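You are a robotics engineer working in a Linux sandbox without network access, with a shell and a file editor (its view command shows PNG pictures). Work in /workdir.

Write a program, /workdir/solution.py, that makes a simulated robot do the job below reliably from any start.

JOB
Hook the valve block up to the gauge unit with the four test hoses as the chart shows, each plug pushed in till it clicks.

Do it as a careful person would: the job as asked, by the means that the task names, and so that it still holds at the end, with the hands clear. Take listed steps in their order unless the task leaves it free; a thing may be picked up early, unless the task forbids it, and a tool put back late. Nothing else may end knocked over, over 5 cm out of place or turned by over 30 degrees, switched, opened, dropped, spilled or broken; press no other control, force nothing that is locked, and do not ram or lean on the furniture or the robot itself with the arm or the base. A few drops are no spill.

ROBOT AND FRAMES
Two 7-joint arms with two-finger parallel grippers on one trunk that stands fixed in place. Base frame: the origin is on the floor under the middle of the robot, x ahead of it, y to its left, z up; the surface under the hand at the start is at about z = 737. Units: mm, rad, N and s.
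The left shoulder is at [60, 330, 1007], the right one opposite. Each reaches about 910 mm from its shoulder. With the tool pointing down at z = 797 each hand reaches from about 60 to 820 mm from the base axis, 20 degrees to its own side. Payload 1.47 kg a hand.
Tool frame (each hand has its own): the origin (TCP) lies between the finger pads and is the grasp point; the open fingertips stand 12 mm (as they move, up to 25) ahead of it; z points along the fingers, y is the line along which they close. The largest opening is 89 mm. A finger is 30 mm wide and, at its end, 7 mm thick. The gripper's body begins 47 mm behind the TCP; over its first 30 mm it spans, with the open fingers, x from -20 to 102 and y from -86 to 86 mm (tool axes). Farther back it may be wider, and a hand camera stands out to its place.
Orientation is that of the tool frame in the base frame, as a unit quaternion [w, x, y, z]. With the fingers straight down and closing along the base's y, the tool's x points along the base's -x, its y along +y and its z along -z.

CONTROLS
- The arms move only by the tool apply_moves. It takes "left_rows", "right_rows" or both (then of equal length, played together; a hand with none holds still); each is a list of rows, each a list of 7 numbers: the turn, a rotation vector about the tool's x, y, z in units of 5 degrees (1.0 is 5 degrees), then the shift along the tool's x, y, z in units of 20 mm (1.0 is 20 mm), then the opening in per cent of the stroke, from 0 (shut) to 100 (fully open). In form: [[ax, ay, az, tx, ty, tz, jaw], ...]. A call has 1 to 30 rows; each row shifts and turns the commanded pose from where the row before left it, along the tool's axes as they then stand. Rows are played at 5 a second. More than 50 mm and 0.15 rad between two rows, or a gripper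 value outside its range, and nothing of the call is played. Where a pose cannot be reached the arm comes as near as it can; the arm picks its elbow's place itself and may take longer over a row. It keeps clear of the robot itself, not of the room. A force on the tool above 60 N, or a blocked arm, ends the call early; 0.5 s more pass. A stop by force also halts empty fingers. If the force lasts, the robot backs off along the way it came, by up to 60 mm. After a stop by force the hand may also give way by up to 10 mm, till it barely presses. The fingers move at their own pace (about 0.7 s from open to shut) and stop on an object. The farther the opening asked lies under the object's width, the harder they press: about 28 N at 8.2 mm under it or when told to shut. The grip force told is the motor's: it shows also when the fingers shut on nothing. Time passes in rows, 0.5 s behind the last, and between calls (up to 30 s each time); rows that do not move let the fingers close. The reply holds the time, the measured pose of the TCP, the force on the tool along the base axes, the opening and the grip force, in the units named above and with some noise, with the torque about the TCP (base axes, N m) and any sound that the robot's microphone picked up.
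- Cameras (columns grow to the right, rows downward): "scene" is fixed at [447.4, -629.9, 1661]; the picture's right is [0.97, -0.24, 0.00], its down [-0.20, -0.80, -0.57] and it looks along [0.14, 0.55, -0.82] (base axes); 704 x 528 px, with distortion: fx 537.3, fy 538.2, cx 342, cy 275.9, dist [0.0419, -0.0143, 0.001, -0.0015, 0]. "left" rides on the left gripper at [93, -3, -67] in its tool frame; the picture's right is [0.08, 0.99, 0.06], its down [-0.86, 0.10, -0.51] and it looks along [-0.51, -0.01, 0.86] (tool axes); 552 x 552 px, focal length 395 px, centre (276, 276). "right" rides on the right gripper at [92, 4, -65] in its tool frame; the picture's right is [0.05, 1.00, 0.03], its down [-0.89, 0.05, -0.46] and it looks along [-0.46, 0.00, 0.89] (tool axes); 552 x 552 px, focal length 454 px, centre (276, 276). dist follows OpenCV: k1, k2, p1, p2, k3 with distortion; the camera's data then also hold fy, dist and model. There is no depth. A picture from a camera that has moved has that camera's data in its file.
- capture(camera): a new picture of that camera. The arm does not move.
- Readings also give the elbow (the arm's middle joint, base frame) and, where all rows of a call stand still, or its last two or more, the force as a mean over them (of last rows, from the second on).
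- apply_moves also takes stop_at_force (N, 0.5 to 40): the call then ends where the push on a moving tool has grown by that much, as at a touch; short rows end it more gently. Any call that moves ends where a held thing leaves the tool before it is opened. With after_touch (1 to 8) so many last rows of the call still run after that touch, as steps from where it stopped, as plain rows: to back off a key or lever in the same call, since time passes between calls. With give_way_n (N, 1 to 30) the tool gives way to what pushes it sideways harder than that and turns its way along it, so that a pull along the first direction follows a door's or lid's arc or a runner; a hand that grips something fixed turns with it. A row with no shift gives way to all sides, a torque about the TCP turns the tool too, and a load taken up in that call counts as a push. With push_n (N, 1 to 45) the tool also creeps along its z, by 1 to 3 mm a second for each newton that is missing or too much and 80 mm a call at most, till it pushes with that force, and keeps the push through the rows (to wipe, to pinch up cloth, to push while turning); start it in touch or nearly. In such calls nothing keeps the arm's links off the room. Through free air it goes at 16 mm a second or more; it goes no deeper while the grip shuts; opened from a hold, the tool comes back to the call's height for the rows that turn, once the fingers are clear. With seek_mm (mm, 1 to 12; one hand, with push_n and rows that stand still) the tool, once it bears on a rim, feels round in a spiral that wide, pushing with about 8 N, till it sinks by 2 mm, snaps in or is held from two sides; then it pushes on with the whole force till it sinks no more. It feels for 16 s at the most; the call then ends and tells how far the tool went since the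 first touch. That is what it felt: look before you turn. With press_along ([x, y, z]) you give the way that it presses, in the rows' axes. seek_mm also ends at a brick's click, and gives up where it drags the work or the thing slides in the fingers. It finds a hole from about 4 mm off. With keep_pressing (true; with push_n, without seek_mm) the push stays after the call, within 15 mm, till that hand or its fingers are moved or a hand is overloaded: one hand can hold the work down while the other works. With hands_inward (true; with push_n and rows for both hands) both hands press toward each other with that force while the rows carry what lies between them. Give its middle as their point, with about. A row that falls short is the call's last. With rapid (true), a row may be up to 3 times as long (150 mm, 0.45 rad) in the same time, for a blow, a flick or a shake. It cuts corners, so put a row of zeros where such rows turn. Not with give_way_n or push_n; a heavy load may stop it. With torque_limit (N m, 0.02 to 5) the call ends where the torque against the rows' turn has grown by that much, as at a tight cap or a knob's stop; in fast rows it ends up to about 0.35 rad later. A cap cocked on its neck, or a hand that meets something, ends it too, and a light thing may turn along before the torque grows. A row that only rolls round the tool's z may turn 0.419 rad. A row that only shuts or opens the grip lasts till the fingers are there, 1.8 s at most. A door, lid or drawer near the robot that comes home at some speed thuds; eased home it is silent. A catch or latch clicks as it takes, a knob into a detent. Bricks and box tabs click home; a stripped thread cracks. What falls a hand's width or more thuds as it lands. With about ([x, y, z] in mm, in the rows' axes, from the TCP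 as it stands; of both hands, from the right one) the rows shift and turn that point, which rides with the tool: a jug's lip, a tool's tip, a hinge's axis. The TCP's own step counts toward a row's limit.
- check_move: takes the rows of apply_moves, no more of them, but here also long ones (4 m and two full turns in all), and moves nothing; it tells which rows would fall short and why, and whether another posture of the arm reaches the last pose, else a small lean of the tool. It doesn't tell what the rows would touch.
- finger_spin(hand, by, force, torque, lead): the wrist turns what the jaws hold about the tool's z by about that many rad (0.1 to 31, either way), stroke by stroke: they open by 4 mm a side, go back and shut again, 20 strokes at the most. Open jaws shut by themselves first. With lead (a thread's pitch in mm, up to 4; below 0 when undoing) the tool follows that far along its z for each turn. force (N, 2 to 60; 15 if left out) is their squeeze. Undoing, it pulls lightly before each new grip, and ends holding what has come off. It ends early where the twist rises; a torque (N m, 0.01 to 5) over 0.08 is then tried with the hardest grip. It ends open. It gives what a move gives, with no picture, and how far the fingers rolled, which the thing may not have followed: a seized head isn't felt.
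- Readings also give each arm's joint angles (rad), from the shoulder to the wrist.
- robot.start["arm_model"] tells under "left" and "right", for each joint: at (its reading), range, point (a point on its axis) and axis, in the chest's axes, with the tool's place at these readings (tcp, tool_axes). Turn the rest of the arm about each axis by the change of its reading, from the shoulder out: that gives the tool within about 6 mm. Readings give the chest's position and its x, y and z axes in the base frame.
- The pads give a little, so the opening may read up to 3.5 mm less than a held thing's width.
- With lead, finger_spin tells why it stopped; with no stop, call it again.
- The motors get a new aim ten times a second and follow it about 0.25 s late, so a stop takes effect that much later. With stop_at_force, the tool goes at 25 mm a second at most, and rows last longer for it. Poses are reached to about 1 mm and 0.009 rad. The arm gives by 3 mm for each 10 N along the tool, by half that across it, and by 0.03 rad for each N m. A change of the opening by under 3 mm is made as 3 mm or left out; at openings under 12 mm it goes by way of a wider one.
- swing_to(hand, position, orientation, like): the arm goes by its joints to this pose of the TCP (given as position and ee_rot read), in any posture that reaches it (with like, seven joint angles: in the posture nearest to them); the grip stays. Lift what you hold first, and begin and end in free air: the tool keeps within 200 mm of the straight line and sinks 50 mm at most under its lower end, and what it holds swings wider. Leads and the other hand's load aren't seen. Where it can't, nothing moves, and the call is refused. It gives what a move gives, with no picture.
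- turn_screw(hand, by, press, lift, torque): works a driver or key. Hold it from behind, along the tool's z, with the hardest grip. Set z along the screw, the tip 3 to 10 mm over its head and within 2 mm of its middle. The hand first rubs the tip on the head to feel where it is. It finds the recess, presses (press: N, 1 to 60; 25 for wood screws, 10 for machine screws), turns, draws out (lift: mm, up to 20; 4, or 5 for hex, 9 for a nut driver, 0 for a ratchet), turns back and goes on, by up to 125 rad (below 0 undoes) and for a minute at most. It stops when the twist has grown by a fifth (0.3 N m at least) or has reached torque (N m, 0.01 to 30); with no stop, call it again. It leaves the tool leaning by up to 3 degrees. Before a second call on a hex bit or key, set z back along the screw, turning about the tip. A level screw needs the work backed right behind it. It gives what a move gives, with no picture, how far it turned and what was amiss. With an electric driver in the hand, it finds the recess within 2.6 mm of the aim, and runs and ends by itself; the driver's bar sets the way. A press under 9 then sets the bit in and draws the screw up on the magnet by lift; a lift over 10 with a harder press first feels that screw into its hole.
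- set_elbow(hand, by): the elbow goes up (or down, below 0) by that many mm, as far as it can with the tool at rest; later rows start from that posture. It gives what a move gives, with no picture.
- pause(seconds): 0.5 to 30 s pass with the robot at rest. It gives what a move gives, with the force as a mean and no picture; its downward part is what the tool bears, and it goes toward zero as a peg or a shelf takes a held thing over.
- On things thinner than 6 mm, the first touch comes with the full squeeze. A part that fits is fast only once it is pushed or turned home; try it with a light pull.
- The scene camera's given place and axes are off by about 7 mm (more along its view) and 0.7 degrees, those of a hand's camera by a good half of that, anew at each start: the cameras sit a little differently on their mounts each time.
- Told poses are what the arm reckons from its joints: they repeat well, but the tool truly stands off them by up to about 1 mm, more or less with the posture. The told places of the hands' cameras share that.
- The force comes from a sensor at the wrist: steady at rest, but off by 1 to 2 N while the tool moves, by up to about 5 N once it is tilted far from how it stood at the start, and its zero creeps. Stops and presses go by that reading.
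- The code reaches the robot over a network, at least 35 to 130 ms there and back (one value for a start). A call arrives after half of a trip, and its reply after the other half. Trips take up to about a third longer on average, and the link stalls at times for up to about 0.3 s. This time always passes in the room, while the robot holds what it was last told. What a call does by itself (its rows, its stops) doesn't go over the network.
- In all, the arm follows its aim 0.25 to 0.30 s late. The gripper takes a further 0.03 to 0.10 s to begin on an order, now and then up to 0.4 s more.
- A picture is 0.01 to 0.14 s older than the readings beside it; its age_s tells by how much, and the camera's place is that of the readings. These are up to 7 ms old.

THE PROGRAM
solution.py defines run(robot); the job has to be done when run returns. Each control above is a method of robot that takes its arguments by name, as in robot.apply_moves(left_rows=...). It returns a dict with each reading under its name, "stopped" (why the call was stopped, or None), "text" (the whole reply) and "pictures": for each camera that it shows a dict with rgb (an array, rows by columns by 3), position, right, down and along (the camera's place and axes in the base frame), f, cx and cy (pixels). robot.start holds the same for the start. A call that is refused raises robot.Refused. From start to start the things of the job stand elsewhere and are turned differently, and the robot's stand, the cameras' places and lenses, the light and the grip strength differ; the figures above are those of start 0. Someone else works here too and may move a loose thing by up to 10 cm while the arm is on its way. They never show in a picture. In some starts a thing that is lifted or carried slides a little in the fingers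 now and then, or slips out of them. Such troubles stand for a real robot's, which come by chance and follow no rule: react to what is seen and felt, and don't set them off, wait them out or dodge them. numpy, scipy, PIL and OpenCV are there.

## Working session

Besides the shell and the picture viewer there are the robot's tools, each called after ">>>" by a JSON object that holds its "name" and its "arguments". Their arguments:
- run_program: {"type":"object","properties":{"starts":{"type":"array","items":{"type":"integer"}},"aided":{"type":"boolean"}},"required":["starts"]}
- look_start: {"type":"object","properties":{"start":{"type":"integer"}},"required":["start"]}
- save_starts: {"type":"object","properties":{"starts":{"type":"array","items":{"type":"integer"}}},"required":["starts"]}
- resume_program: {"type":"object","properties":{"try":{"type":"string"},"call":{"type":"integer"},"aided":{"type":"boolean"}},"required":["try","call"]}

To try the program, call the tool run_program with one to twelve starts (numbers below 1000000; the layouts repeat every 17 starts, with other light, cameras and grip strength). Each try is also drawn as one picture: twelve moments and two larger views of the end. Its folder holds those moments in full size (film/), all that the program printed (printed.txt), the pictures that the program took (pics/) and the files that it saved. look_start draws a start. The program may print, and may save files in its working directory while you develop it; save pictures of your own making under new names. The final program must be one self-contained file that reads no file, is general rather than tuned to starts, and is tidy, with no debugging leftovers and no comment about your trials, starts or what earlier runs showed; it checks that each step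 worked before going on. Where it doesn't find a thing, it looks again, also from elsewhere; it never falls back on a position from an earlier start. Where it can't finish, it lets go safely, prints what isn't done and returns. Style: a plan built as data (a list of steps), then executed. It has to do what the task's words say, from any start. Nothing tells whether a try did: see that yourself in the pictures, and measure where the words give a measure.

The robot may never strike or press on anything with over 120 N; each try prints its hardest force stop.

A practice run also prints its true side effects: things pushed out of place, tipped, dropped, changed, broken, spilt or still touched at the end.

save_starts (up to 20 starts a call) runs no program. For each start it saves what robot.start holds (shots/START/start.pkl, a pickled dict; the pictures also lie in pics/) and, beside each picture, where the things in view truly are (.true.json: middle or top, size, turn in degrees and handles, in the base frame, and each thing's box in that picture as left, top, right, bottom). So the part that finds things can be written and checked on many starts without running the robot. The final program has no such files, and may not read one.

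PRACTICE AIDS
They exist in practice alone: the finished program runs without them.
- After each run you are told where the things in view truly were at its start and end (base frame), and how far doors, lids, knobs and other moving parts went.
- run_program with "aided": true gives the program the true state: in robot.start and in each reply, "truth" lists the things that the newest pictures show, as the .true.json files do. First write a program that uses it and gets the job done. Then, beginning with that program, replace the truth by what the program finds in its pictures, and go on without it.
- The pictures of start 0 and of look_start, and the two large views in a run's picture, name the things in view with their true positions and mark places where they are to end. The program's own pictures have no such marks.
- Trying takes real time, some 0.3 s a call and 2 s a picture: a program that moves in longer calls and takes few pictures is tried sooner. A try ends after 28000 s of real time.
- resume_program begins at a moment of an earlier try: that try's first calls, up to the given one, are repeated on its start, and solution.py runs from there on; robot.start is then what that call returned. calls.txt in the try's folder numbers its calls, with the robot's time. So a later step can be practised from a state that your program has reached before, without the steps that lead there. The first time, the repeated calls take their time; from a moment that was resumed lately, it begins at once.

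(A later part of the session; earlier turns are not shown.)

>>> {"name": "run_program", "arguments": {"starts": [6], "aided": true}}

```text
start 6: the program ran to its end; ended at 1248 s after 833 calls; force stops 0; side effects: none; picture: runs/009_start6/film.png
truly, at the start (base frame, mm): red gauge hose middle [629.0, 4.0, 746.0]; red hose plug middle [654.0, 276.0, 750.0], turned 84.0 degrees; red hose plug middle [598.0, -268.0, 750.0], turned 83.0 degrees; green gauge hose middle [405.0, 65.0, 746.0]; green hose plug middle [422.0, 328.0, 750.0], turned 111.0 degrees; green hose plug middle [369.0, -202.0, 750.0], turned 97.0 degrees; white gauge hose middle [603.0, 62.0, 747.0]; white hose plug middle [558.0, 324.0, 750.0], turned 115.0 degrees; white hose plug middle [661.0, -195.0, 750.0], turned -64.0 degrees; blue gauge hose middle [536.0, 15.0, 746.0]; blue hose plug middle [528.0, 276.0, 750.0], turned 94.0 degrees; blue hose plug middle [487.0, -233.0, 750.0], turned 133.0 degrees; gauge unit middle [771.0, -79.0, 810.0], turned -87.0 degrees; bag sealer time dial middle [637.0, -515.0, 936.0], turned to 120.0 degrees (shut 0.0, open 120.0)
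truly, at the end (base frame, mm): red gauge hose middle [606.0, 60.0, 760.0]; red hose plug middle [677.0, 241.0, 783.0], turned 93.0 degrees; red hose plug middle [718.0, -48.0, 782.0], turned -86.0 degrees; green gauge hose middle [580.0, 26.0, 762.0]; green hose plug middle [679.0, 195.0, 782.0], turned -54.0 degrees; green hose plug middle [721.0, -115.0, 783.0], turned 81.0 degrees; white gauge hose middle [552.0, 74.0, 756.0]; white hose plug middle [716.0, 20.0, 782.0], turned -88.0 degrees; blue hose plug middle [683.0, 106.0, 782.0], turned -76.0 degrees; bag sealer time dial middle [637.0, -515.0, 936.0], turned to 120.0 degrees (shut 0.0, open 120.0)
truly, parts that move: bag sealer time dial turns from 0 (shut) to 120 (open) degrees: 120 at the start, 120 to 120 on the way, 120 at the end
white hose, valve block: the plug did not enter the port
connect white valve block 2 failed: it did not go in
solution.py:653: RuntimeWarning: invalid value encountered in arccos
  limit = np.arccos(PLUG_RADIUS * scale / np.linalg.norm(toward, axis=-1, keepdims=True))
red hose, valve block: the plug no longer lies where it was seen
red hose, valve block: the plug no longer lies where it was seen
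connect blue gauge unit 3 failed: it did not go in
seated 6
real 2184s cpu 76s
```

```bash
cd /workdir && wc -l src/*.py && ls runs
```

```text
  133 src/a_geometry.py
  162 src/b_ports.py
   85 src/c_chart.py
  123 src/d_shapes.py
  229 src/e_plugs.py
  114 src/f_arm.py
   85 src/g_grips.py
  476 src/h_job.py
   68 src/z_debug.py
 1475 total
002_start0
003_start0
004_start0
005_start0
006_start0
007_start1
007_start10
007_start11
007_start13
007_start14
007_start15
007_start16
007_start2
007_start5
007_start6
007_start7
007_start8
008_start14
009_start6
```

```bash
cd /workdir && cat src/h_job.py
```

```text
# ---------------------------------------------------------------- the workplace

class Workplace:
    """What has been seen of the bench, and the moves that keep clear of what stands on it."""

    def __init__(self, robot):
        self.robot = robot
        self.arms = {kind: Arm(robot, HAND_OF[kind]) for kind in (BLOCK, GAUGE)}
        self.start_height = min(arm.pose.place[2] for arm in self.arms.values())
        self.panels, self.labels, self.wiring, self.loose = {}, {}, {}, {}
        self.seated = set()
        self.edge = None

    @property
    def scale(self):
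        return float(np.mean([panel.scale for panel in self.panels.values()])) if self.panels else 1.0

    @property
    def bench(self):
        return float(np.mean([panel.bench for panel in self.panels.values()]))

    def unit_boxes(self):
        """The two units and the plugs that sit in them."""
        boxes = [box for panel in self.panels.values() for box in unit_boxes(panel)]
        for colour, kind in self.seated:
            panel = self.panels[kind]
            boxes.append(Box(panel.port(self.wiring[colour, kind]), panel.yaw,
                             self.scale * np.array([-45, -8, -8]), self.scale * np.array([0, 8, 8])))
        return boxes

    def obstacles(self):
        """The units, the chart behind them and the furniture beyond the bench's right edge."""
        back = max(panel.middle[0] for panel in self.panels.values()) + 125
        boxes = [Box(np.array([back, 0, self.bench]), 0.0, np.array([0, -500, 0]), np.array([200, 300, 500]))]
        if self.edge:
            boxes.append(Box(*self.edge, np.array([-500, -500, 0]), np.array([500, -8, 165])))
        return self.unit_boxes() + boxes

    def clear(self, path, opening, margin=8.0):
        return clearance(self.obstacles(), poses_along(path, 15.0, 8.0), opening) > margin

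    def raised(self, pose):
        """The pose lifted until all of the hand is above the units."""
        lowest = (pose.place + hand_points(30) @ pose.axes.T)[:, 2].min()
        return pose.moved(UP * max(0.0, self.bench + 190 - lowest)) if self.panels else pose

    def route(self, arm, goal):
        """A way for the empty hand: straight if that is clear, else over everything."""
        if self.clear([arm.pose, goal], arm.opening, 15.0):
            return [goal]
        return [self.raised(arm.pose), self.raised(goal), goal]

    def travel(self, arm, goal):
        arm.go(*self.route(arm, goal))

    def park(self, arm):
        rest = Pose(np.array([420.0, arm.shoulder[1], self.start_height]), 90.0 * arm.side)
        if np.linalg.norm(arm.pose.place - rest.place) > 5:
            arm.move(self.raised(arm.pose))
            arm.opening = STROKE
            arm.rest(rest)

    def call(self, kind):
        """The arm that serves a unit, with the other one out of its way."""
        self.park(self.arms[GAUGE if kind == BLOCK else BLOCK])
        return self.arms[kind]

    def search_unit(self, kind):
        """Looks along the bench until it sees all four ports of a unit."""
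        arm = self.call(kind)
        for x, y, pitch in ((460, 150, 30), (440, 270, 30), (440, 30, 30), (380, 150, 35), (500, 200, 25)):
            arm.go(Pose(np.array([x, y * arm.side, arm.shoulder[2] - 45.0]), 4.0 * arm.side, pitch))
            view = arm.look()
            panel = find_panel(view, kind, self.scale)
            if panel:
                return view, panel
        raise StepFailed(f"the {kind} was not found")

    def measure_unit(self, kind):
        """Measures a unit from several sides, which also tells how the camera sits on its hand."""
        arm = self.arms[kind]
        view, panel = self.search_unit(kind)
        sightings = [(view, track_panel(view, panel)[1])]
        self.labels[kind] = label_glyphs(view, panel)
        for distance, *angles in ((250, 12, 30, 0), (290, 40, 28, 0), (300, 70, 5, -42), (290, 15, 6, 0), (390, 20, 18, 0)):
            arm.go(arm.viewpoint(panel.middle + 20 * UP, distance, *angles))
            view = arm.look()
            tracked, seen = track_panel(view, panel, 20.0)
            if len(seen) >= 6:
                sightings.append((view, seen))
                panel = tracked
        panel, mount, error = calibrate(panel, sightings)
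        if len(sightings) < 4 or error > 2.0:
            raise StepFailed(f"the views of the {kind} do not agree")
        self.panels[kind], arm.mount = panel, mount

    def read_chart(self):
        arm = self.call(GAUGE)
        middle = np.mean([panel.middle for panel in self.panels.values()], axis=0)
        for back, aside, up, pitch in ((200, -20, 315, 50), (230, -70, 350, 45), (230, 40, 330, 52), (170, -20, 290, 55)):
            self.travel(arm, Pose(middle + [-back, aside, up], -4.0, pitch))
            chart = find_chart(arm.look())
            self.wiring = chart and match_chart(chart, self.labels)
            if self.wiring:
                return
        raise StepFailed("the chart could not be read")

    def bench_map(self, arm, middle, half_size):
        view = arm.look()
        hidden = view.fingers | cover(view, [box.corners() for box in self.unit_boxes()], 1)
        return BenchMap(view, hidden, np.append(middle[:2], self.bench + PLUG_RADIUS * self.scale), half_size, self.scale)

    def overview(self, arm, middle, distance=470.0, pitch=-20.0):
        """The map of the bench about a point, seen from high above."""
        middle = np.append(middle[:2], self.bench)
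        goal = self.raised(arm.viewpoint(middle, distance, 90.0, pitch))
        if arm.opening < STROKE:
            arm.go(self.raised(arm.pose))
            arm.opening = STROKE
        self.travel(arm, goal)
        return self.bench_map(arm, middle, (0.66 * distance,) * 2)

    def overviews(self, kind):
        """Maps of a unit's side of the bench, from one place after another."""
        arm = self.call(kind)
        for back, outward, pitch in ((160, 80, -20), (70, 130, -12), (320, 60, -20), (150, -100, -24), (240, 170, -12)):
            yield self.overview(arm, self.panels[kind].middle + [-back, outward * arm.side, 0], pitch=pitch)

    def survey_hoses(self, kind):
        """Notes where the loose plugs on a unit's side lie, and where the bench ends."""
        wanted = {(colour, kind) for colour in COLOURS} - self.seated
        for bench_map in itertools.islice(self.overviews(kind), 3):
            if kind == GAUGE and not self.edge:
                self.edge = bench_map.right_edge(self.panels[GAUGE].port(3)[1] - 60)
            for key in sorted(wanted):
                plugs = self.own_plugs(bench_map, *key, SURE_PLUG)
                if plugs:
                    self.loose[key] = plugs[0]
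                    wanted.remove(key)
            if not wanted and (self.edge or kind == BLOCK):
                return

    def other_end(self, colour, kind):
        """Where the hose's other plug sits or was last seen, or None."""
        other = GAUGE if kind == BLOCK else BLOCK
        if (colour, other) in self.seated:
            return self.panels[other].port(self.wiring[colour, other]) - 22 * self.panels[other].inward
        return self.loose[colour, other].middle if (colour, other) in self.loose else None

    def own_plugs(self, bench_map, colour, kind, least):
        """The plugs in a map that may be the end of a hose that belongs to a unit, likeliest first."""
        side = self.arms[kind].side
        sure = [plug for each in COLOURS for plug in bench_map.plugs(each) if plug.score > SURE_PLUG]
        plugs = [plug for plug in bench_map.plugs(colour) if plug.score > SURE_PLUG
                 or plug.score > least and all(np.linalg.norm(plug.middle - other.middle) > 25 for other in sure)]
        other = GAUGE if kind == BLOCK else BLOCK
        if (colour, other) in self.seated:
            return plugs
        if len(plugs) > 1 and plugs[1].score > SURE_PLUG:
            self.loose[colour, other], own = sorted(plugs[:2], key=lambda plug: side * plug.middle[1])
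            return [own]
        border = (self.panels[BLOCK].port(3)[1] + self.panels[GAUGE].port(0)[1]) / 2
        end = self.other_end(colour, kind)
        return [plug for plug in plugs if (side * (plug.middle[1] - border) > 0 if end is None
                                           else np.linalg.norm(plug.middle - end) > 60)]

    def examine(self, arm, guess):
        """Looks at a plug from close above; returns it with the map, or None where it is no plug."""
        bench_map = self.overview(arm, guess.middle, 300.0, -24.0)
        for plug in bench_map.plugs(guess.colour):
            if plug.score > LIKELY_PLUG and np.linalg.norm(plug.middle - guess.middle) < (130 if plug.score > SURE_PLUG else 15):
                fitted = fit_plug([bench_map.view], plug, self.scale, (2, 2, 1.5, 5, 2))
                if plug.score > SURE_PLUG or fitted.score > 0.7:
                    return fitted, bench_map
        return None


# ---------------------------------------------------------------- handling

class Job(Workplace):
    """The steps of the job."""

    def __init__(self, robot):
        super().__init__(robot)
        self.tried = []

    def choose_grip(self, arm, grips, bench_map, clutter):
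        """The cheapest grip that keeps the hand off the units and that the arm can reach."""
        def cost(grip):
            repeats = sum(np.linalg.norm(grip.point - old.point) < 12 and angle_between(grip.pose.axes, old.pose.axes) < 12
                          for old in self.tried)
            return grip.cost + 0.6 * crowding(grip, bench_map, clutter) + 30 * repeats

        boxes, checks, clutter = self.obstacles(), 0, clutter.astype(np.float32)
        for grip in sorted(grips, key=cost):
            way = [grip.above(height) for height in (0, 25, 50, 80)]
            if arm.slack(grip.pose) < 12 or arm.side * grip.pose.yaw < -35 or clearance(boxes, way, grip.opening) < 3:
                continue
            top = self.raised(way[-1])
            if not self.clear([way[-1], top], grip.opening, 3.0):
                continue
            if arm.can_follow(top, way[-1], grip.pose):
                return grip
            checks += 1
            if checks == 12:
                break
        raise StepFailed("there is no room to take the plug")

    def find_grip(self, colour, kind):
        """Finds a loose plug and a grip on it; where no plug shows, a grip on its hose."""
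        arm, maps = self.arms[kind], []
        for overview in self.overviews(kind):
            maps.append(overview)
            for guess in self.own_plugs(overview, colour, kind, SURE_PLUG if len(maps) == 1 else LIKELY_PLUG)[:2]:
                seen = self.examine(arm, guess)
                if seen:
                    plug, bench_map = seen
                    self.loose[colour, kind] = plug
                    tail = (SLEEVE / 2 + FERRULE) * self.scale
                    hose = bench_map.trace(colour, plug.middle - tail * plug.axis, -plug.axis)
                    grips = [*plug_grips(arm, plug, self.bench, self.scale), *hose_grips(arm, hose, tail, self.bench, self.scale)]
                    return plug, self.choose_grip(arm, grips, bench_map, bench_map.clutter(plug, hose)), bench_map, maps[0]
        raise StepFailed(f"no loose {colour} plug was found")

    def take(self, arm, plug, grip, bench_map):
        """Closes the fingers on a grip, after a last look at whether the plug still lies there."""
        arm.opening = grip.opening
        arm.go(self.raised(grip.above(80)), grip.above(80), grip.above(30))
        if not grip.on_hose:
            now = fit_plug([bench_map.view, arm.look()], plug, self.scale, (1.5, 1.5, 2.5, 3, 4))
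            if now.score < 0.6:
                arm.go(grip.above(80))
                self.tried.append(grip)
                raise StepFailed("the plug no longer lies where it was seen")
            grip = replace(grip, pose=grip.pose.moved((now.middle - plug.middle) * [1, 1, 0]))
            plug = now
        self.tried.append(grip)
        arm.move(grip.above(6), step=5.0, stop_at_force=5.0) or arm.move(grip.above(-5), step=1.5, stop_at_force=3.5)
        short = arm.read("position")[2] - grip.pose.place[2]
        size = 2 * self.scale * (HOSE_RADIUS if grip.on_hose else PLUG_RADIUS)
        if short > 7 or not max(size - 3.5, 0.8) < arm.grip(0.0) < size + 3.5:
            self.let_go(arm, grip)
            raise StepFailed("the fingers did not close on it")
        now = arm.measured()
        middle, axis = (plug.middle - now.place) @ now.axes, plug.axis @ now.axes
        return Plug(plug.colour, middle * [1, 0, 1], unit(axis * [1, 0, 1]))

    def let_go(self, arm, grip):
        arm.grip(grip.opening)
        arm.go(replace(grip, pose=arm.pose).above(80), step=20.0)

    def carry(self, arm, goal):
        """Carries what is held low over the bench, turning it where there is room."""
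        front = min(panel.middle[0] for panel in self.panels.values()) - 190
        start, ways = arm.pose, []
        for share in (0.5, 0.0, 1.0):
            via = start.place + share * (goal.place - start.place)
            via[0] = min(via[0], front)
            before, after = replace(start, place=via), replace(goal, place=via)
            ways += [[after, goal], [before, goal], [before, after, goal]]
        ways = [[goal], *ways, [self.raised(start), self.raised(goal), goal]]
        margin = min(8.0, clearance(self.obstacles(), [start, goal], 15) - 1)
        for way in ways:
            if self.clear([start, *way], 15, margin):
                return arm.go(*way, step=20.0)
        raise StepFailed("there is no clear way to carry the plug")

    def free_place(self, arm, key, plug, grip, overview):
        """The hand's pose for laying a plug down in the open, turned so that it can be taken well."""
        panel, boxes, anchor = self.panels[key[1]], self.obstacles(), self.other_end(*key)
        hose = overview.trace(plug.colour, plug.middle - 22 * plug.axis, -plug.axis)
        room = ndimage.distance_transform_edt(overview.plain & ~overview.clutter(plug, hose[:30])).astype(np.float32)
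        spare = HOSE_LENGTH * self.scale - max(grip.behind, 0) - 50
        places = []
        for back, outward, facing in itertools.product(range(90, 351, 20), range(-80, 201, 20), (40, 65, 90, 115, 140)):
            spot = np.append(panel.middle[:2] + [-back, arm.side * outward], grip.point[2])
            turn = 0.0 if grip.on_hose else wrap(arm.side * facing - yaw_of(plug.axis))
            end = dragged(plug.middle, grip.point, spot, grip.behind) if grip.on_hose else spot
            if not -15 < arm.side * (grip.pose.yaw + turn) < 295 or (key[1] == BLOCK and outward > 140):
                continue
            body = end + np.outer([-15, 0, 15], heading(yaw_of(plug.axis) + turn))
            cost = (4 * max(0, 32 - overview.at(room, body).min()) + 2 * max(0, 20 - overview.at(room, spot))
                    + 2 * max(0, 100 - min(box.distance(end) for box in boxes))
                    + 0.15 * np.linalg.norm(spot - grip.point) + 0.2 * abs(turn) + 2 * max(0, 30 - np.linalg.norm(end - plug.middle)))
            if anchor is not None:
                cost += 1.5 * max(0, np.linalg.norm(spot - anchor) - spare)
            places.append((cost, spot, grip.pose.yaw + turn))
        for _, spot, yaw in sorted(places, key=lambda place: place[0]):
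            pose = pinch_pose(spot, spot[2] - self.bench, yaw, grip.pose.pitch, 0, grip.opening)
            if arm.slack(pose) > 20 and clearance(boxes, [pose, pose.moved(50 * UP), pose.moved(100 * UP)], grip.opening) > 15:
                return pose
        raise StepFailed("there is no free place for the plug")

    def lay_down(self, arm, pose, grip):
        self.carry(arm, pose.moved(UP * (30 if grip.on_hose else 45)))
        arm.move(pose.moved(15 * UP), step=15.0)
        arm.move(pose.moved(-6 * UP), step=3.0, stop_at_force=3.5)
        self.let_go(arm, replace(grip, opening=30.0))

    def in_hand(self, arm, view, held):
        """Measures the held plug anew, in the tool's axes."""
        now = arm.measured()
        guess = Plug(held.colour, now.place + now.axes @ held.middle, now.axes @ held.axis)
        plug = fit_plug([view], guess, self.scale, (0.5, 1.0, 0.8, 2, 3))
        if plug.score < 0.6:
            plug = fit_plug([view], guess, self.scale, (3, 1.0, 3, 2, 10))
        return Plug(held.colour, (plug.middle - now.place) @ now.axes, plug.axis @ now.axes, plug.score)

    def port_pose(self, kind, port, held, gap):
        """The pose that lines the held plug up with a port, its tip `gap` mm in front of it."""
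        panel = self.panels[kind]
        pitch = np.degrees(np.arctan2(held.axis[2], -held.axis[0]))
        pose = Pose(panel.port(port) - gap * panel.inward, panel.yaw - np.degrees(held.axis[1]), pitch)
        return pose.moved(-pose.axes @ (held.middle + (SLEEVE / 2 + NUT + NIPPLE) * self.scale * held.axis))

    def sits_well(self, kind, port, held):
        """Whether the plug, held like this, can be pushed home without the hand meeting the unit."""
        home = self.port_pose(kind, port, held, -NIPPLE * self.scale)
        firm = held.middle[2] < fingertip(15) - 0.5 and held.middle[0] > -10
        return held.score > 0.45 and firm and 6 < home.pitch < 26 and clearance(unit_boxes(self.panels[kind]), [home], 15) > 2.5

    def steady_gauge(self, port, busy):
        """Presses the left hand's fingertips on top of the gauge unit, as near to the port as it can."""
        arm, panel = self.arms[BLOCK], self.panels[GAUGE]
        other = cKDTree(np.concatenate([pose.place + hand_points(30) @ pose.axes.T for pose in busy]))
        options = []
        for aside, depth, yaw, lean in itertools.product(range(-20, 141, 20), (18, 40, 66), range(95, 160, 10), (35, 45, 55, 62)):
            spot = panel.middle + self.scale * (depth * panel.inward - aside * panel.rightward + 100 * UP)
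            pose = Pose(spot, yaw, -lean)
            pose = pose.moved(-pose.axes @ [-15, 0, fingertip(0)])
            if arm.slack(pose) > 18:
                gap = other.query(pose.place + hand_points(0)[::4] @ pose.axes.T, distance_upper_bound=70)[0].min()
                options.append((min(gap, 70) - 0.15 * abs((spot - panel.port(port)) @ panel.rightward) - 0.1 * lean, pose))
        arm.opening = 0.0
        for _, pose in sorted(options, key=lambda option: -option[0])[:8]:
            way = [self.raised(pose.moved(-70 * pose.axes[:, 2])), pose.moved(12 * UP)]
            if arm.can_follow(*way, pose):
                arm.go(*way)
                if arm.shift(-22 * UP, step=3.0, stop_at_force=5.0):
                    arm.move(*[arm.pose] * 8, push_n=32.0, keep_pressing=True, press_along=(-UP @ pose.axes).tolist())
                    arm.pose = arm.measured()
                return way[::-1]
        return []

    def enter_port(self, arm, kind, port, held):
        """Feels the nipple into the port's mouth."""
        panel = self.panels[kind]
        mouth = self.port_pose(kind, port, held, 0.0)
        for right, up in ((0, 0), (0, -1.8), (0, 1.8), (1.8, 0), (-1.8, 0), (0, -3.6), (0, 3.6)):
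            arm.settle_at(mouth.moved(right * panel.rightward + up * UP - 5 * panel.inward))
            arm.shift((5 + NIPPLE * self.scale) * panel.inward, stop_at_force=9.0)
            if clicked(arm) or (arm.read("position") - mouth.place) @ panel.inward > 4:
                return mouth
            arm.shift(-6 * panel.inward)
        raise StepFailed("the plug did not enter the port")

    def push_home(self, arm, inward, mouth):
        """Pushes until the plug clicks, then tries it with a light pull."""
        def push():
            return -float(arm.read("force") @ inward)

        def depth():
            return float((arm.read("position") - mouth.place) @ inward)

        def relax():
            for _ in range(4):
                if abs(push()) > 2:
                    arm.shift(-push() / STIFFNESS * inward, step=3.0)

        heard = clicked(arm)
        for advance in (9, 3, 3, 3, 3, 3, 3, 3):
            if heard or push() > 42 or depth() > NIPPLE * self.scale + 14:
                break
            arm.shift(advance * inward)
            heard = clicked(arm)
        relax()
        home = depth()
        arm.shift(-3.0 * inward)
        holds = home - depth() < 2 and push() < -2
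        relax()
        return heard, holds

    def insert(self, arm, colour, kind, port, held):
        """Plugs in what is held. Returns False, with the plug still in hand, if it has to be taken anew."""
        panel = self.panels[kind]
        aside = 22.0 if port < 2 else -22.0
        self.carry(arm, self.port_pose(kind, port, held, 60.0).moved(35 * UP + aside * panel.rightward))
        view = arm.look()
        held = self.in_hand(arm, view, held)
        panel, seen = track_panel(view, panel, 12.0, (3.0, 1.0) if kind == GAUGE else (1.0, 0.1))
        if len(seen) < 2 or not self.sits_well(kind, port, held):
            return False
        self.panels[kind] = panel
        ready = self.port_pose(kind, port, held, 14.0)
        arm.go(ready.moved(20 * UP), ready, step=15.0)
        way_back = self.steady_gauge(port, [ready, ready.moved(28 * panel.inward)]) if kind == GAUGE else []
        try:
            held = self.in_hand(arm, arm.look(), held)
            heard, holds = self.push_home(arm, panel.inward, self.enter_port(arm, kind, port, held))
            if heard:
                self.seated.add((colour, kind))
                arm.grip(30.0)
                arm.go(arm.pose.moved(25 * UP - 8 * panel.inward), arm.pose.moved(70 * UP - 50 * panel.inward), step=20.0)
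            else:
                arm.shift(-30 * panel.inward, stop_at_force=12.0)
            return heard
        finally:
            if way_back:
                self.arms[BLOCK].move(*way_back)
                self.park(self.arms[BLOCK])

    def connect(self, colour, kind, port):
        """Brings one end of a hose to its port, laying it down first where it can't be taken well."""
        arm = self.arms[kind]
        self.tried = []
        for _ in range(7):
            try:
                plug, grip, bench_map, overview = self.find_grip(colour, kind)
                held = self.take(arm, plug, grip, bench_map)
                arm.go(replace(grip, pose=arm.pose).above(30 if grip.on_hose else 70), step=15.0)
                if grip.direct and self.insert(arm, colour, kind, port, held):
                    return
                self.lay_down(arm, self.free_place(arm, (colour, kind), plug, grip, overview), grip)
            except StepFailed as failure:
                print(f"{colour} hose, {kind}: {failure}")
                self.let_go_safely(arm)
        raise StepFailed("it did not go in")

    def let_go_safely(self, arm):
        if arm.opening == 0:
            if arm.read("width") > 1:
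                arm.shift(UP * (self.bench + 25 - arm.pose.place[2]), step=5.0, stop_at_force=4.0)
            arm.grip(30.0)
        self.park(arm)


def clicked(arm):
    return any(sound in str(arm.reading.get("heard", "")) for sound in ("snap", "click"))


STIFFNESS = 2.6


# ---------------------------------------------------------------- plan

def plan_connections(job):
    """The connections still to be made, in an order that lays few hoses over plugs yet to be taken."""
    steps = []
    for kind in (BLOCK, GAUGE):
        def buried(order):
            return sum(burial(job.panels[kind], job.wiring[first, kind], job.loose[later, kind].middle)
                       for first, later in itertools.combinations(order, 2) if (later, kind) in job.loose)

        colours = [colour for colour in COLOURS if (colour, kind) not in job.seated]
        steps += [("connect", colour, kind, job.wiring[colour, kind]) for colour in min(itertools.permutations(colours), key=buried)]
    return steps


def execute(job, plan):
    for action, *arguments in plan:
        try:
            getattr(job, action)(*arguments)
        except StepFailed as failure:
            print(action, *arguments, "failed:", failure)


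SURVEY = [("measure_unit", BLOCK), ("measure_unit", GAUGE), ("read_chart",), ("survey_hoses", GAUGE), ("survey_hoses", BLOCK)]


def run(robot):
    job = Job(robot)
    execute(job, SURVEY)
    execute(job, plan_connections(job))
    for arm in job.arms.values():
        job.park(arm)
    print("seated", len(job.seated))
```

```bash
cd /workdir && cat src/a_geometry.py src/d_shapes.py src/f_arm.py src/g_grips.py
```

```text
"""Connects the valve block to the gauge unit with the four test hoses, as the chart shows.

The hand cameras find the ports, read the chart and find the plugs. From that a plan is
built as a list of steps and then executed. Lengths are in mm, angles in degrees.
"""
import functools
import itertools
from dataclasses import dataclass, field, replace

import cv2
import numpy as np
from scipy import ndimage
from scipy.optimize import least_squares, linear_sum_assignment
from scipy.spatial import cKDTree
from scipy.spatial.transform import Rotation

UP = np.array([0.0, 0.0, 1.0])
AHEAD = np.array([1.0, 0.0, 0.0])
LEFT = np.array([0.0, 1.0, 0.0])
COLOURS = ("red", "green", "blue", "white")
BLOCK, GAUGE = "valve block", "gauge unit"
HAND_OF = {BLOCK: "left", GAUGE: "right"}
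SIDE_OF = {"left": 1.0, "right": -1.0}

# Shapes of the things at scale 1; the scale itself is measured.
PORT_PITCH = {BLOCK: 48.0, GAUGE: 72.0}
PORT_HEIGHT = {BLOCK: 42.0, GAUGE: 43.0}
LABEL_RISE = {BLOCK: 22.2, GAUGE: 22.0}
LABEL_SIZE = (18.0, 16.0)
RING_FLATS = (18.0, 10.0)
PLUG_RADIUS = 7.0
SLEEVE, NUT, NIPPLE, FERRULE = 24.0, 10.0, 11.0, 10.0
HOSE_RADIUS, HOSE_LENGTH = 2.4, 510.0

STROKE = 88.7


class StepFailed(Exception):
    """A step did not have the effect that it was meant to have."""


# ---------------------------------------------------------------- geometry

def unit(v):
    return v / np.linalg.norm(v, axis=-1, keepdims=True)


def heading(yaw):
    return np.array([np.cos(np.radians(yaw)), np.sin(np.radians(yaw)), 0.0])


def yaw_of(v):
    return float(np.degrees(np.arctan2(v[1], v[0])))


def wrap(angle):
    return (angle + 180.0) % 360.0 - 180.0


def tool_axes(yaw, pitch=0.0, roll=0.0):
    """Tool facing `yaw` with its camera behind it; the fingers lean that way by `pitch`."""
    turn = Rotation.from_euler("ZXY", [yaw, roll, -pitch], degrees=True)
    return turn.as_matrix() @ np.diag([-1.0, 1.0, -1.0])


def angle_between(a, b):
    return float(np.degrees(Rotation.from_matrix(a.T @ b).magnitude()))


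class View:
    """A hand camera's picture. `mount` holds the camera's measured turn and shift on its bracket."""

    def __init__(self, picture, mount=np.zeros(6)):
        self.rgb = np.ascontiguousarray(picture["rgb"])
        self.focal = float(picture["f"])
        self.middle = np.array([picture["cx"], picture["cy"]], float) - 0.5
        told = np.array([picture["right"], picture["down"], picture["along"]], float).T
        self.told = np.array(picture["position"], float), Rotation.from_matrix(told).as_matrix()
        self.remount(mount)

    def remount(self, mount):
        self.origin = self.told[0] + self.told[1] @ mount[3:]
        self.axes = self.told[1] @ Rotation.from_rotvec(np.radians(mount[:3])).as_matrix()

    def project(self, points):
        local = (np.asarray(points, float) - self.origin) @ self.axes
        return local[..., :2] / np.maximum(local[..., 2:], 1.0) * self.focal + self.middle

    def shows(self, points, margin=0.0):
        pixels = self.project(points)
        size = np.array(self.rgb.shape[1::-1]) - 1
        return np.all((pixels >= margin) & (pixels <= size - margin), axis=-1)

    def ray(self, pixels):
        flat = (np.asarray(pixels, float) - self.middle) / self.focal
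        return unit(np.concatenate([flat, np.ones_like(flat[..., :1])], -1) @ self.axes.T)

    def meet(self, pixels, point, normal):
        """Where the rays through the pixels meet a plane."""
        rays = self.ray(pixels)
        return self.origin + rays * (((point - self.origin) @ normal) / (rays @ normal))[..., None]

    def sample(self, points, image=None):
        """The picture's values at a two-dimensional array of points in space."""
        return sample_pixels(self.rgb if image is None else image, self.project(points))


def sample_pixels(image, pixels):
    pixels = np.clip(pixels, -1e4, 1e4).astype(np.float32)
    return cv2.remap(image.astype(np.float32), pixels[..., 0], pixels[..., 1], cv2.INTER_LINEAR,
                     borderMode=cv2.BORDER_REPLICATE)


def flat_grid(half_width, half_height, step):
    columns, rows = (step * np.arange(-round(h / step), round(h / step) + 1) for h in (half_width, half_height))
    return np.meshgrid(columns, rows)


def plane_grid(middle, right, down, half_width, half_height, step):
    u, v = flat_grid(half_width, half_height, step)
    return middle + u[..., None] * right + v[..., None] * down


def peak_of(score):
    """Offset (columns, rows) of a map's highest point from its middle; None if it lies on the border."""
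    row, column = np.unravel_index(np.argmax(score), score.shape)
    if not (0 < row < score.shape[0] - 1 and 0 < column < score.shape[1] - 1):
        return None
    lines = score[row, column - 1:column + 2], score[row - 1:row + 2, column]
    fine = [0.5 * (a - c) / min(a - 2 * b + c, -1e-9) for a, b, c in lines]
    return np.array([column, row]) + fine - (np.array(score.shape[::-1]) - 1) / 2


# ---------------------------------------------------------------- shapes of the hands and the units

@dataclass
class Pose:
    """A pose of the TCP; see tool_axes for its angles."""
    place: np.ndarray
    yaw: float = 0.0
    pitch: float = 0.0
    roll: float = 0.0

    @property
    def angles(self):
        return np.array([self.yaw, self.pitch, self.roll])

    @property
    def axes(self):
        return tool_axes(self.yaw, self.pitch, self.roll)

    def moved(self, shift):
        return replace(self, place=self.place + shift)


def poses_along(path, step, turn):
    """The poses after the first along a path, at most `step` mm and `turn` degrees apart."""
    poses = []
    for a, b in zip(path, path[1:]):
        count = max(1, np.ceil(np.linalg.norm(b.place - a.place) / step), np.ceil(np.abs(b.angles - a.angles).sum() / turn))
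        poses += [Pose(a.place + share * (b.place - a.place), *(a.angles + share * (b.angles - a.angles)))
                  for share in np.arange(1, count + 1) / count]
    return poses


def fingertip(opening):
    """How far the fingertips stand ahead of the TCP; the linkage draws them back as it opens."""
    return np.sqrt(55.0 ** 2 - (opening / 2 - 8.9) ** 2) - 30.0


def hand_parts(opening):
    """Convex parts of a hand in tool axes, each given by two facing rectangles of corners."""
    def rectangle(xs, ys, z):
        return [(x, y, z) for x in xs for y in ys]

    def box(xs, ys, zs):
        return rectangle(xs, ys, zs[0]) + rectangle(xs, ys, zs[1])

    inner, tip, knuckle = opening / 2, fingertip(opening), 56 + 0.34 * opening
    finger = [box((-15, 15), (inner, inner + 7), (tip, tip - 11)),
              box((-16, 16), (inner, inner + 13), (tip - 11, tip - 40)),
              box((-16, 16), (inner, inner + 18), (tip - 40, -47)),
              rectangle((-6, 6), (inner + 8, inner + 19), tip - 44) + rectangle((-6, 6), (40, knuckle), -48),
              rectangle((-6, 6), (40, knuckle), -48) + rectangle((-6, 6), (40, 54), -75)]
    body = [rectangle((-21, 29), (-53, 53), -47) + rectangle((-37, 37), (-47, 47), -158),
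            box((-57, -30), (-17, 17), (-87, -123)),
            box((-38, 38), (-38, 45), (-158, -290)),
            [(x, y, z) for x, z in ((99, -68), (75, -82), (112, -90), (88, -104)) for y in (-15, 15)],
            [(x, y, z) for x, z in ((80, -87), (85, -96), (34, -120), (37, -131)) for y in (-6, 6)]]
    finger = np.array(finger, float)
    return np.concatenate([finger, finger * [1, -1, 1], np.array(body, float)])


@functools.lru_cache(maxsize=None)
def hand_points(opening, spacing=9.0):
    """Points on the surface of a hand, in tool axes."""
    points = []
    for part in hand_parts(opening):
        corners = part.reshape(2, 2, 2, 3)
        sizes = [np.linalg.norm(np.diff(corners, axis=axis), axis=-1).max() for axis in range(3)]
        shares = [np.linspace([1, 0], [0, 1], int(np.ceil(size / spacing)) + 1) for size in sizes]
        solid = np.einsum("ai,bj,ck,ijkd->abcd", *shares, corners)
        skin = np.ones(solid.shape[:3], bool)
        skin[1:-1, 1:-1, 1:-1] = False
        points.append(solid[skin])
    return np.concatenate(points)


@dataclass
class Box:
    """An upright box; `low` and `high` are its bounds (inward, leftward, up) from `origin`."""
    origin: np.ndarray
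    yaw: float
    low: np.ndarray
    high: np.ndarray

    @property
    def axes(self):
        return np.array([heading(self.yaw), heading(self.yaw + 90), UP]).T

    def corners(self):
        return self.origin + np.array(list(itertools.product(*zip(self.low, self.high)))) @ self.axes.T

    def distance(self, points):
        local = (points - self.origin) @ self.axes
        outside = np.maximum(self.low - local, local - self.high)
        return np.linalg.norm(np.maximum(outside, 0), axis=-1) + np.minimum(outside.max(-1), 0)


UNIT_BOXES = {BLOCK: [((0, -100, 0), (92, 100, 74)), ((17, -100, 74), (75, 100, 124))],
              GAUGE: [((0, -150, 0), (85, 150, 143)), ((-6, -142, 75), (0, 142, 141))]}


def unit_boxes(panel):
    foot = np.append(panel.middle[:2], panel.bench)
    return [Box(foot, panel.yaw, panel.scale * np.array(low), panel.scale * np.array(high))
            for low, high in UNIT_BOXES[panel.kind]]


def clearance(boxes, poses, opening):
    """The least distance between the boxes and a hand at any of the poses."""
    points = np.concatenate([pose.place + hand_points(round(opening)) @ pose.axes.T for pose in poses])
    return min(box.distance(points).min() for box in boxes)


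def cover(view, solids, margin):
    """The pixels that convex solids, each given by its corners, take up in a picture."""
    mask = np.zeros(view.rgb.shape[:2], np.uint8)
    for corners in solids:
        edges = np.concatenate([np.linspace(a, b, 12) for a, b in itertools.combinations(corners, 2)])
        edges = edges[(edges - view.origin) @ view.axes[:, 2] > 15]
        if len(edges):
            cv2.fillConvexPoly(mask, cv2.convexHull(np.round(view.project(edges)).astype(np.int32)), 1)
    return cv2.dilate(mask, np.ones((2 * margin + 1,) * 2, np.uint8)) > 0


# ---------------------------------------------------------------- arms

class Arm:
    """One arm with its hand camera. `pose` is the pose that it was last told to take."""

    def __init__(self, robot, name):
        self.robot, self.name, self.side = robot, name, SIDE_OF[name]
        self.reading = robot.start
        self.pose = self.measured()
        self.opening = STROKE
        self.mount = np.zeros(6)
        self.rest_posture = None
        view = View(robot.start["pictures"][name])
        self.eye = (view.origin - self.pose.place) @ self.pose.axes
        self.gaze = view.axes[:, 2] @ self.pose.axes
        shoulder = np.array(robot.start["arm_model"][name]["point"][0])
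        self.shoulder = robot.start["chest position"] + shoulder @ np.array(robot.start["chest axes"])

    def read(self, what):
        return np.array(self.reading[f"{self.name}_{what}"], float)

    def wrist_yaw(self, yaw):
        """The same direction, counted the way round that this wrist can turn."""
        return self.side * ((self.side * yaw + 55.0) % 360.0 - 55.0)

    def measured(self):
        axes = Rotation.from_quat(np.roll(self.read("ee_rot"), -1)).as_matrix()
        yaw, roll, pitch = Rotation.from_matrix(axes @ tool_axes(0)).as_euler("ZXY", degrees=True)
        return Pose(self.read("position"), self.wrist_yaw(yaw), -pitch, roll)

    def rows(self, path, step, turn=8.0):
        poses = [self.pose] + poses_along([self.pose, *path], step, turn)
        return [[*map(float, Rotation.from_matrix(a.axes.T @ b.axes).as_rotvec(degrees=True) / 5),
                 *map(float, (b.place - a.place) @ a.axes / 20), float(100 * self.opening / STROKE)]
                for a, b in zip(poses, poses[1:])]

    def play(self, rows, **options):
        """Plays rows and returns why they were stopped, or None."""
        for first in range(0, len(rows), 30):
            self.reading = self.robot.apply_moves(**{f"{self.name}_rows": rows[first:first + 30]}, **options)
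            if self.reading["stopped"]:
                self.pose = self.measured()
                return self.reading["stopped"]
        return None

    def move(self, *path, step=40.0, **options):
        rows = self.rows(path, step)
        self.pose = path[-1]
        return self.play(rows, **options)

    def go(self, *path, step=40.0):
        """Moves through free air and comes to rest."""
        stopped = self.move(*path, path[-1], step=step)
        if stopped and self.opening > 0 and np.linalg.norm(self.read("force")) < 8 and "left the tool" in stopped:
            stopped = self.move(*path, path[-1], step=step)
        now = self.measured()
        if np.linalg.norm(now.place - path[-1].place) > 6 or angle_between(now.axes, path[-1].axes) > 3:
            self.pose = now
            raise StepFailed(f"the {self.name} hand fell short of its aim ({stopped})")

    def shift(self, by, step=2.0, **options):
        return self.move(self.pose.moved(by), step=step, **options)

    def settle_at(self, pose):
        """Goes to a pose and takes out what the play of the joints leaves over."""
        self.go(pose, step=15.0)
        for _ in range(2):
            miss = pose.place - self.read("position")
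            if np.linalg.norm(miss) > 0.6:
                self.shift(miss)

    def grip(self, opening):
        self.opening = opening
        self.move(self.pose, self.pose, self.pose)
        return float(self.read("width"))

    def slack(self, pose):
        """How much farther the arm could stretch at a pose."""
        tool = pose.axes[:, 2]
        span = pose.place - 247.0 * tool - self.shoulder
        return 648.0 - np.hypot(span @ tool, np.linalg.norm(np.cross(span, tool)) - 76.0)

    def can_follow(self, *path):
        rows = self.rows(path, 120.0, 30.0)[:30]
        return "would fall short:" not in self.robot.check_move(**{f"{self.name}_rows": rows})["text"]

    def viewpoint(self, target, distance, yaw, pitch, roll=0.0):
        """The pose from which the camera looks at a target; yaw and roll count toward this arm's side."""
        pose = Pose(target, self.side * yaw, pitch, self.side * roll)
        pose = pose.moved(-pose.axes @ (self.eye + distance * self.gaze))
        while self.slack(pose) < 25:
            pose = pose.moved(10 * unit((self.shoulder - pose.place) * [1, 1, 0]))
        return pose

    def look(self):
        """A picture, with the mask of the hand's own fingers as `fingers`."""
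        view = View(self.robot.capture(camera=self.name)["pictures"][self.name], self.mount)
        now = self.measured()
        view.fingers = cover(view, now.place + hand_parts(float(self.read("width")))[:-2] @ now.axes.T, 6)
        return view

    def rest(self, pose):
        """Goes to its resting pose, in the posture that it first had there."""
        self.move(pose)
        posture = self.read("joint angles")
        if self.rest_posture is None:
            self.rest_posture = posture
        if np.abs(posture - self.rest_posture).max() > 0.5 or np.linalg.norm(self.read("position") - pose.place) > 6:
            orientation = np.roll(Rotation.from_matrix(pose.axes).as_quat(), 1)
            self.reading = self.robot.swing_to(hand=self.name, position=pose.place.tolist(),
                                               orientation=orientation.tolist(), like=self.rest_posture.tolist())
            self.pose = self.measured()


# ---------------------------------------------------------------- grips

PLUG_PITCH = 14.0


@dataclass
class Grip:
    """A way to take a plug or its hose. Only a `direct` grip serves to push the plug in."""
    pose: Pose
    opening: float
    point: np.ndarray
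    behind: float
    direct: bool
    cost: float

    @property
    def on_hose(self):
        return self.behind > SLEEVE

    def above(self, height):
        return self.pose.moved(height * unit(UP - tool_axes(self.pose.yaw, 0, self.pose.roll)[:, 2]))


def pinch_pose(point, height, yaw, pitch, roll, opening, overlap=None):
    """The pose with the fingers on either side of a point and their lowest corner `height` below it."""
    corner = np.array([15.0 if pitch >= 0 else -15.0, 0.0, fingertip(opening)])
    if overlap is None:
        overlap = np.sign(corner[0]) * min(15.0, 0.5 * height / max(np.tan(np.radians(abs(pitch))), 0.01))
    depth = (height - (opening / 2 + 7) * abs(np.sin(np.radians(roll)))) / np.cos(np.radians(roll))
    place = point - overlap * heading(yaw) + depth * tool_axes(yaw, 0, roll)[:, 2]
    return Pose(place - tool_axes(yaw, pitch, roll) @ corner, yaw, pitch, roll)


def plug_grips(arm, plug, bench, scale):
    """Grips on a plug: the direct ones, and others that only serve to lay it somewhere better."""
    radius, yaw = PLUG_RADIUS * scale, yaw_of(plug.axis)
    height = np.clip(plug.middle[2] - bench, radius, radius + 4)
    for spare, tightness in ((13.0, 0.0), (6.5, 8.0)):
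        opening = 2 * radius + spare
        if -35 < arm.side * arm.wrist_yaw(yaw) < 215:
            pose = pinch_pose(plug.middle, height, arm.wrist_yaw(yaw), PLUG_PITCH, 0, opening, 36.5 - 22 * scale)
            yield Grip(pose, opening, plug.middle, 0.0, True, tightness)
    for behind, flip, skew, pitch, roll in itertools.product(
            (0.0, 8.0, -16.0), (0, 180), (0, -20, 20, -40, 40), (0, 14, -14, 28), (0, -10, 10, -18, 18, -25, 25)):
        point = plug.middle - behind * scale * plug.axis
        opening = 2 * radius + 8 + 24 * abs(np.sin(np.radians(skew)))
        if (opening / 2 + 7) * abs(np.sin(np.radians(roll))) < radius + 1.5:
            pose = pinch_pose(point, height, arm.wrist_yaw(yaw + flip + skew), pitch, roll, opening)
            cost = 45 + 0.6 * abs(behind) + 0.02 * flip + 0.8 * abs(skew) + 0.3 * abs(pitch) + 0.07 * roll ** 2
            yield Grip(pose, opening, point, behind, False, cost)


def hose_grips(arm, hose, first, bench, scale):
    """Grips along a traced hose that begins `first` mm behind its plug, to pull the plug into the open."""
    for number in range(2, len(hose) - 2, 3):
        point = np.append(hose[number, :2], bench + HOSE_RADIUS * scale)
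        yaw, behind = yaw_of(hose[number - 2] - hose[number + 2]), first + 5.0 * number
        for flip, pitch in itertools.product((0, 180), (0, 12)):
            pose = pinch_pose(point, HOSE_RADIUS * scale, arm.wrist_yaw(yaw + flip), pitch, 0, 18.0)
            yield Grip(pose, 18.0, point, behind, False, 85 + 0.15 * behind + 0.02 * flip + pitch)


def crowding(grip, bench_map, clutter):
    """The area of other hoses that lies under or between the fingers."""
    tips = grip.pose.place + grip.pose.axes[:, 2] * fingertip(grip.opening)
    patch = plane_grid(tips, heading(grip.pose.yaw), heading(grip.pose.yaw + 90), 16, grip.opening / 2 + 8, 2.0)
    return 4.0 * bench_map.at(clutter, patch).sum()


def dragged(end, start, goal, length):
    """Where the end of a hose comes to lie when a point `length` from it is pulled from start to goal."""
    for point in np.linspace(start, goal, 16):
        gap = np.linalg.norm(end - point)
        if gap > length:
            end = point + (end - point) * length / gap
    return end


def burial(panel, port, point):
    """How likely the hose from a port is to come to lie over a point on the bench (0 to 1)."""
    offset = point - panel.port(port)
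    depth = max(-offset @ panel.inward, 0.0)
    return float(np.exp(-0.5 * (offset @ panel.rightward / (28 + 0.2 * depth)) ** 2 - (depth / 220) ** 2))
```

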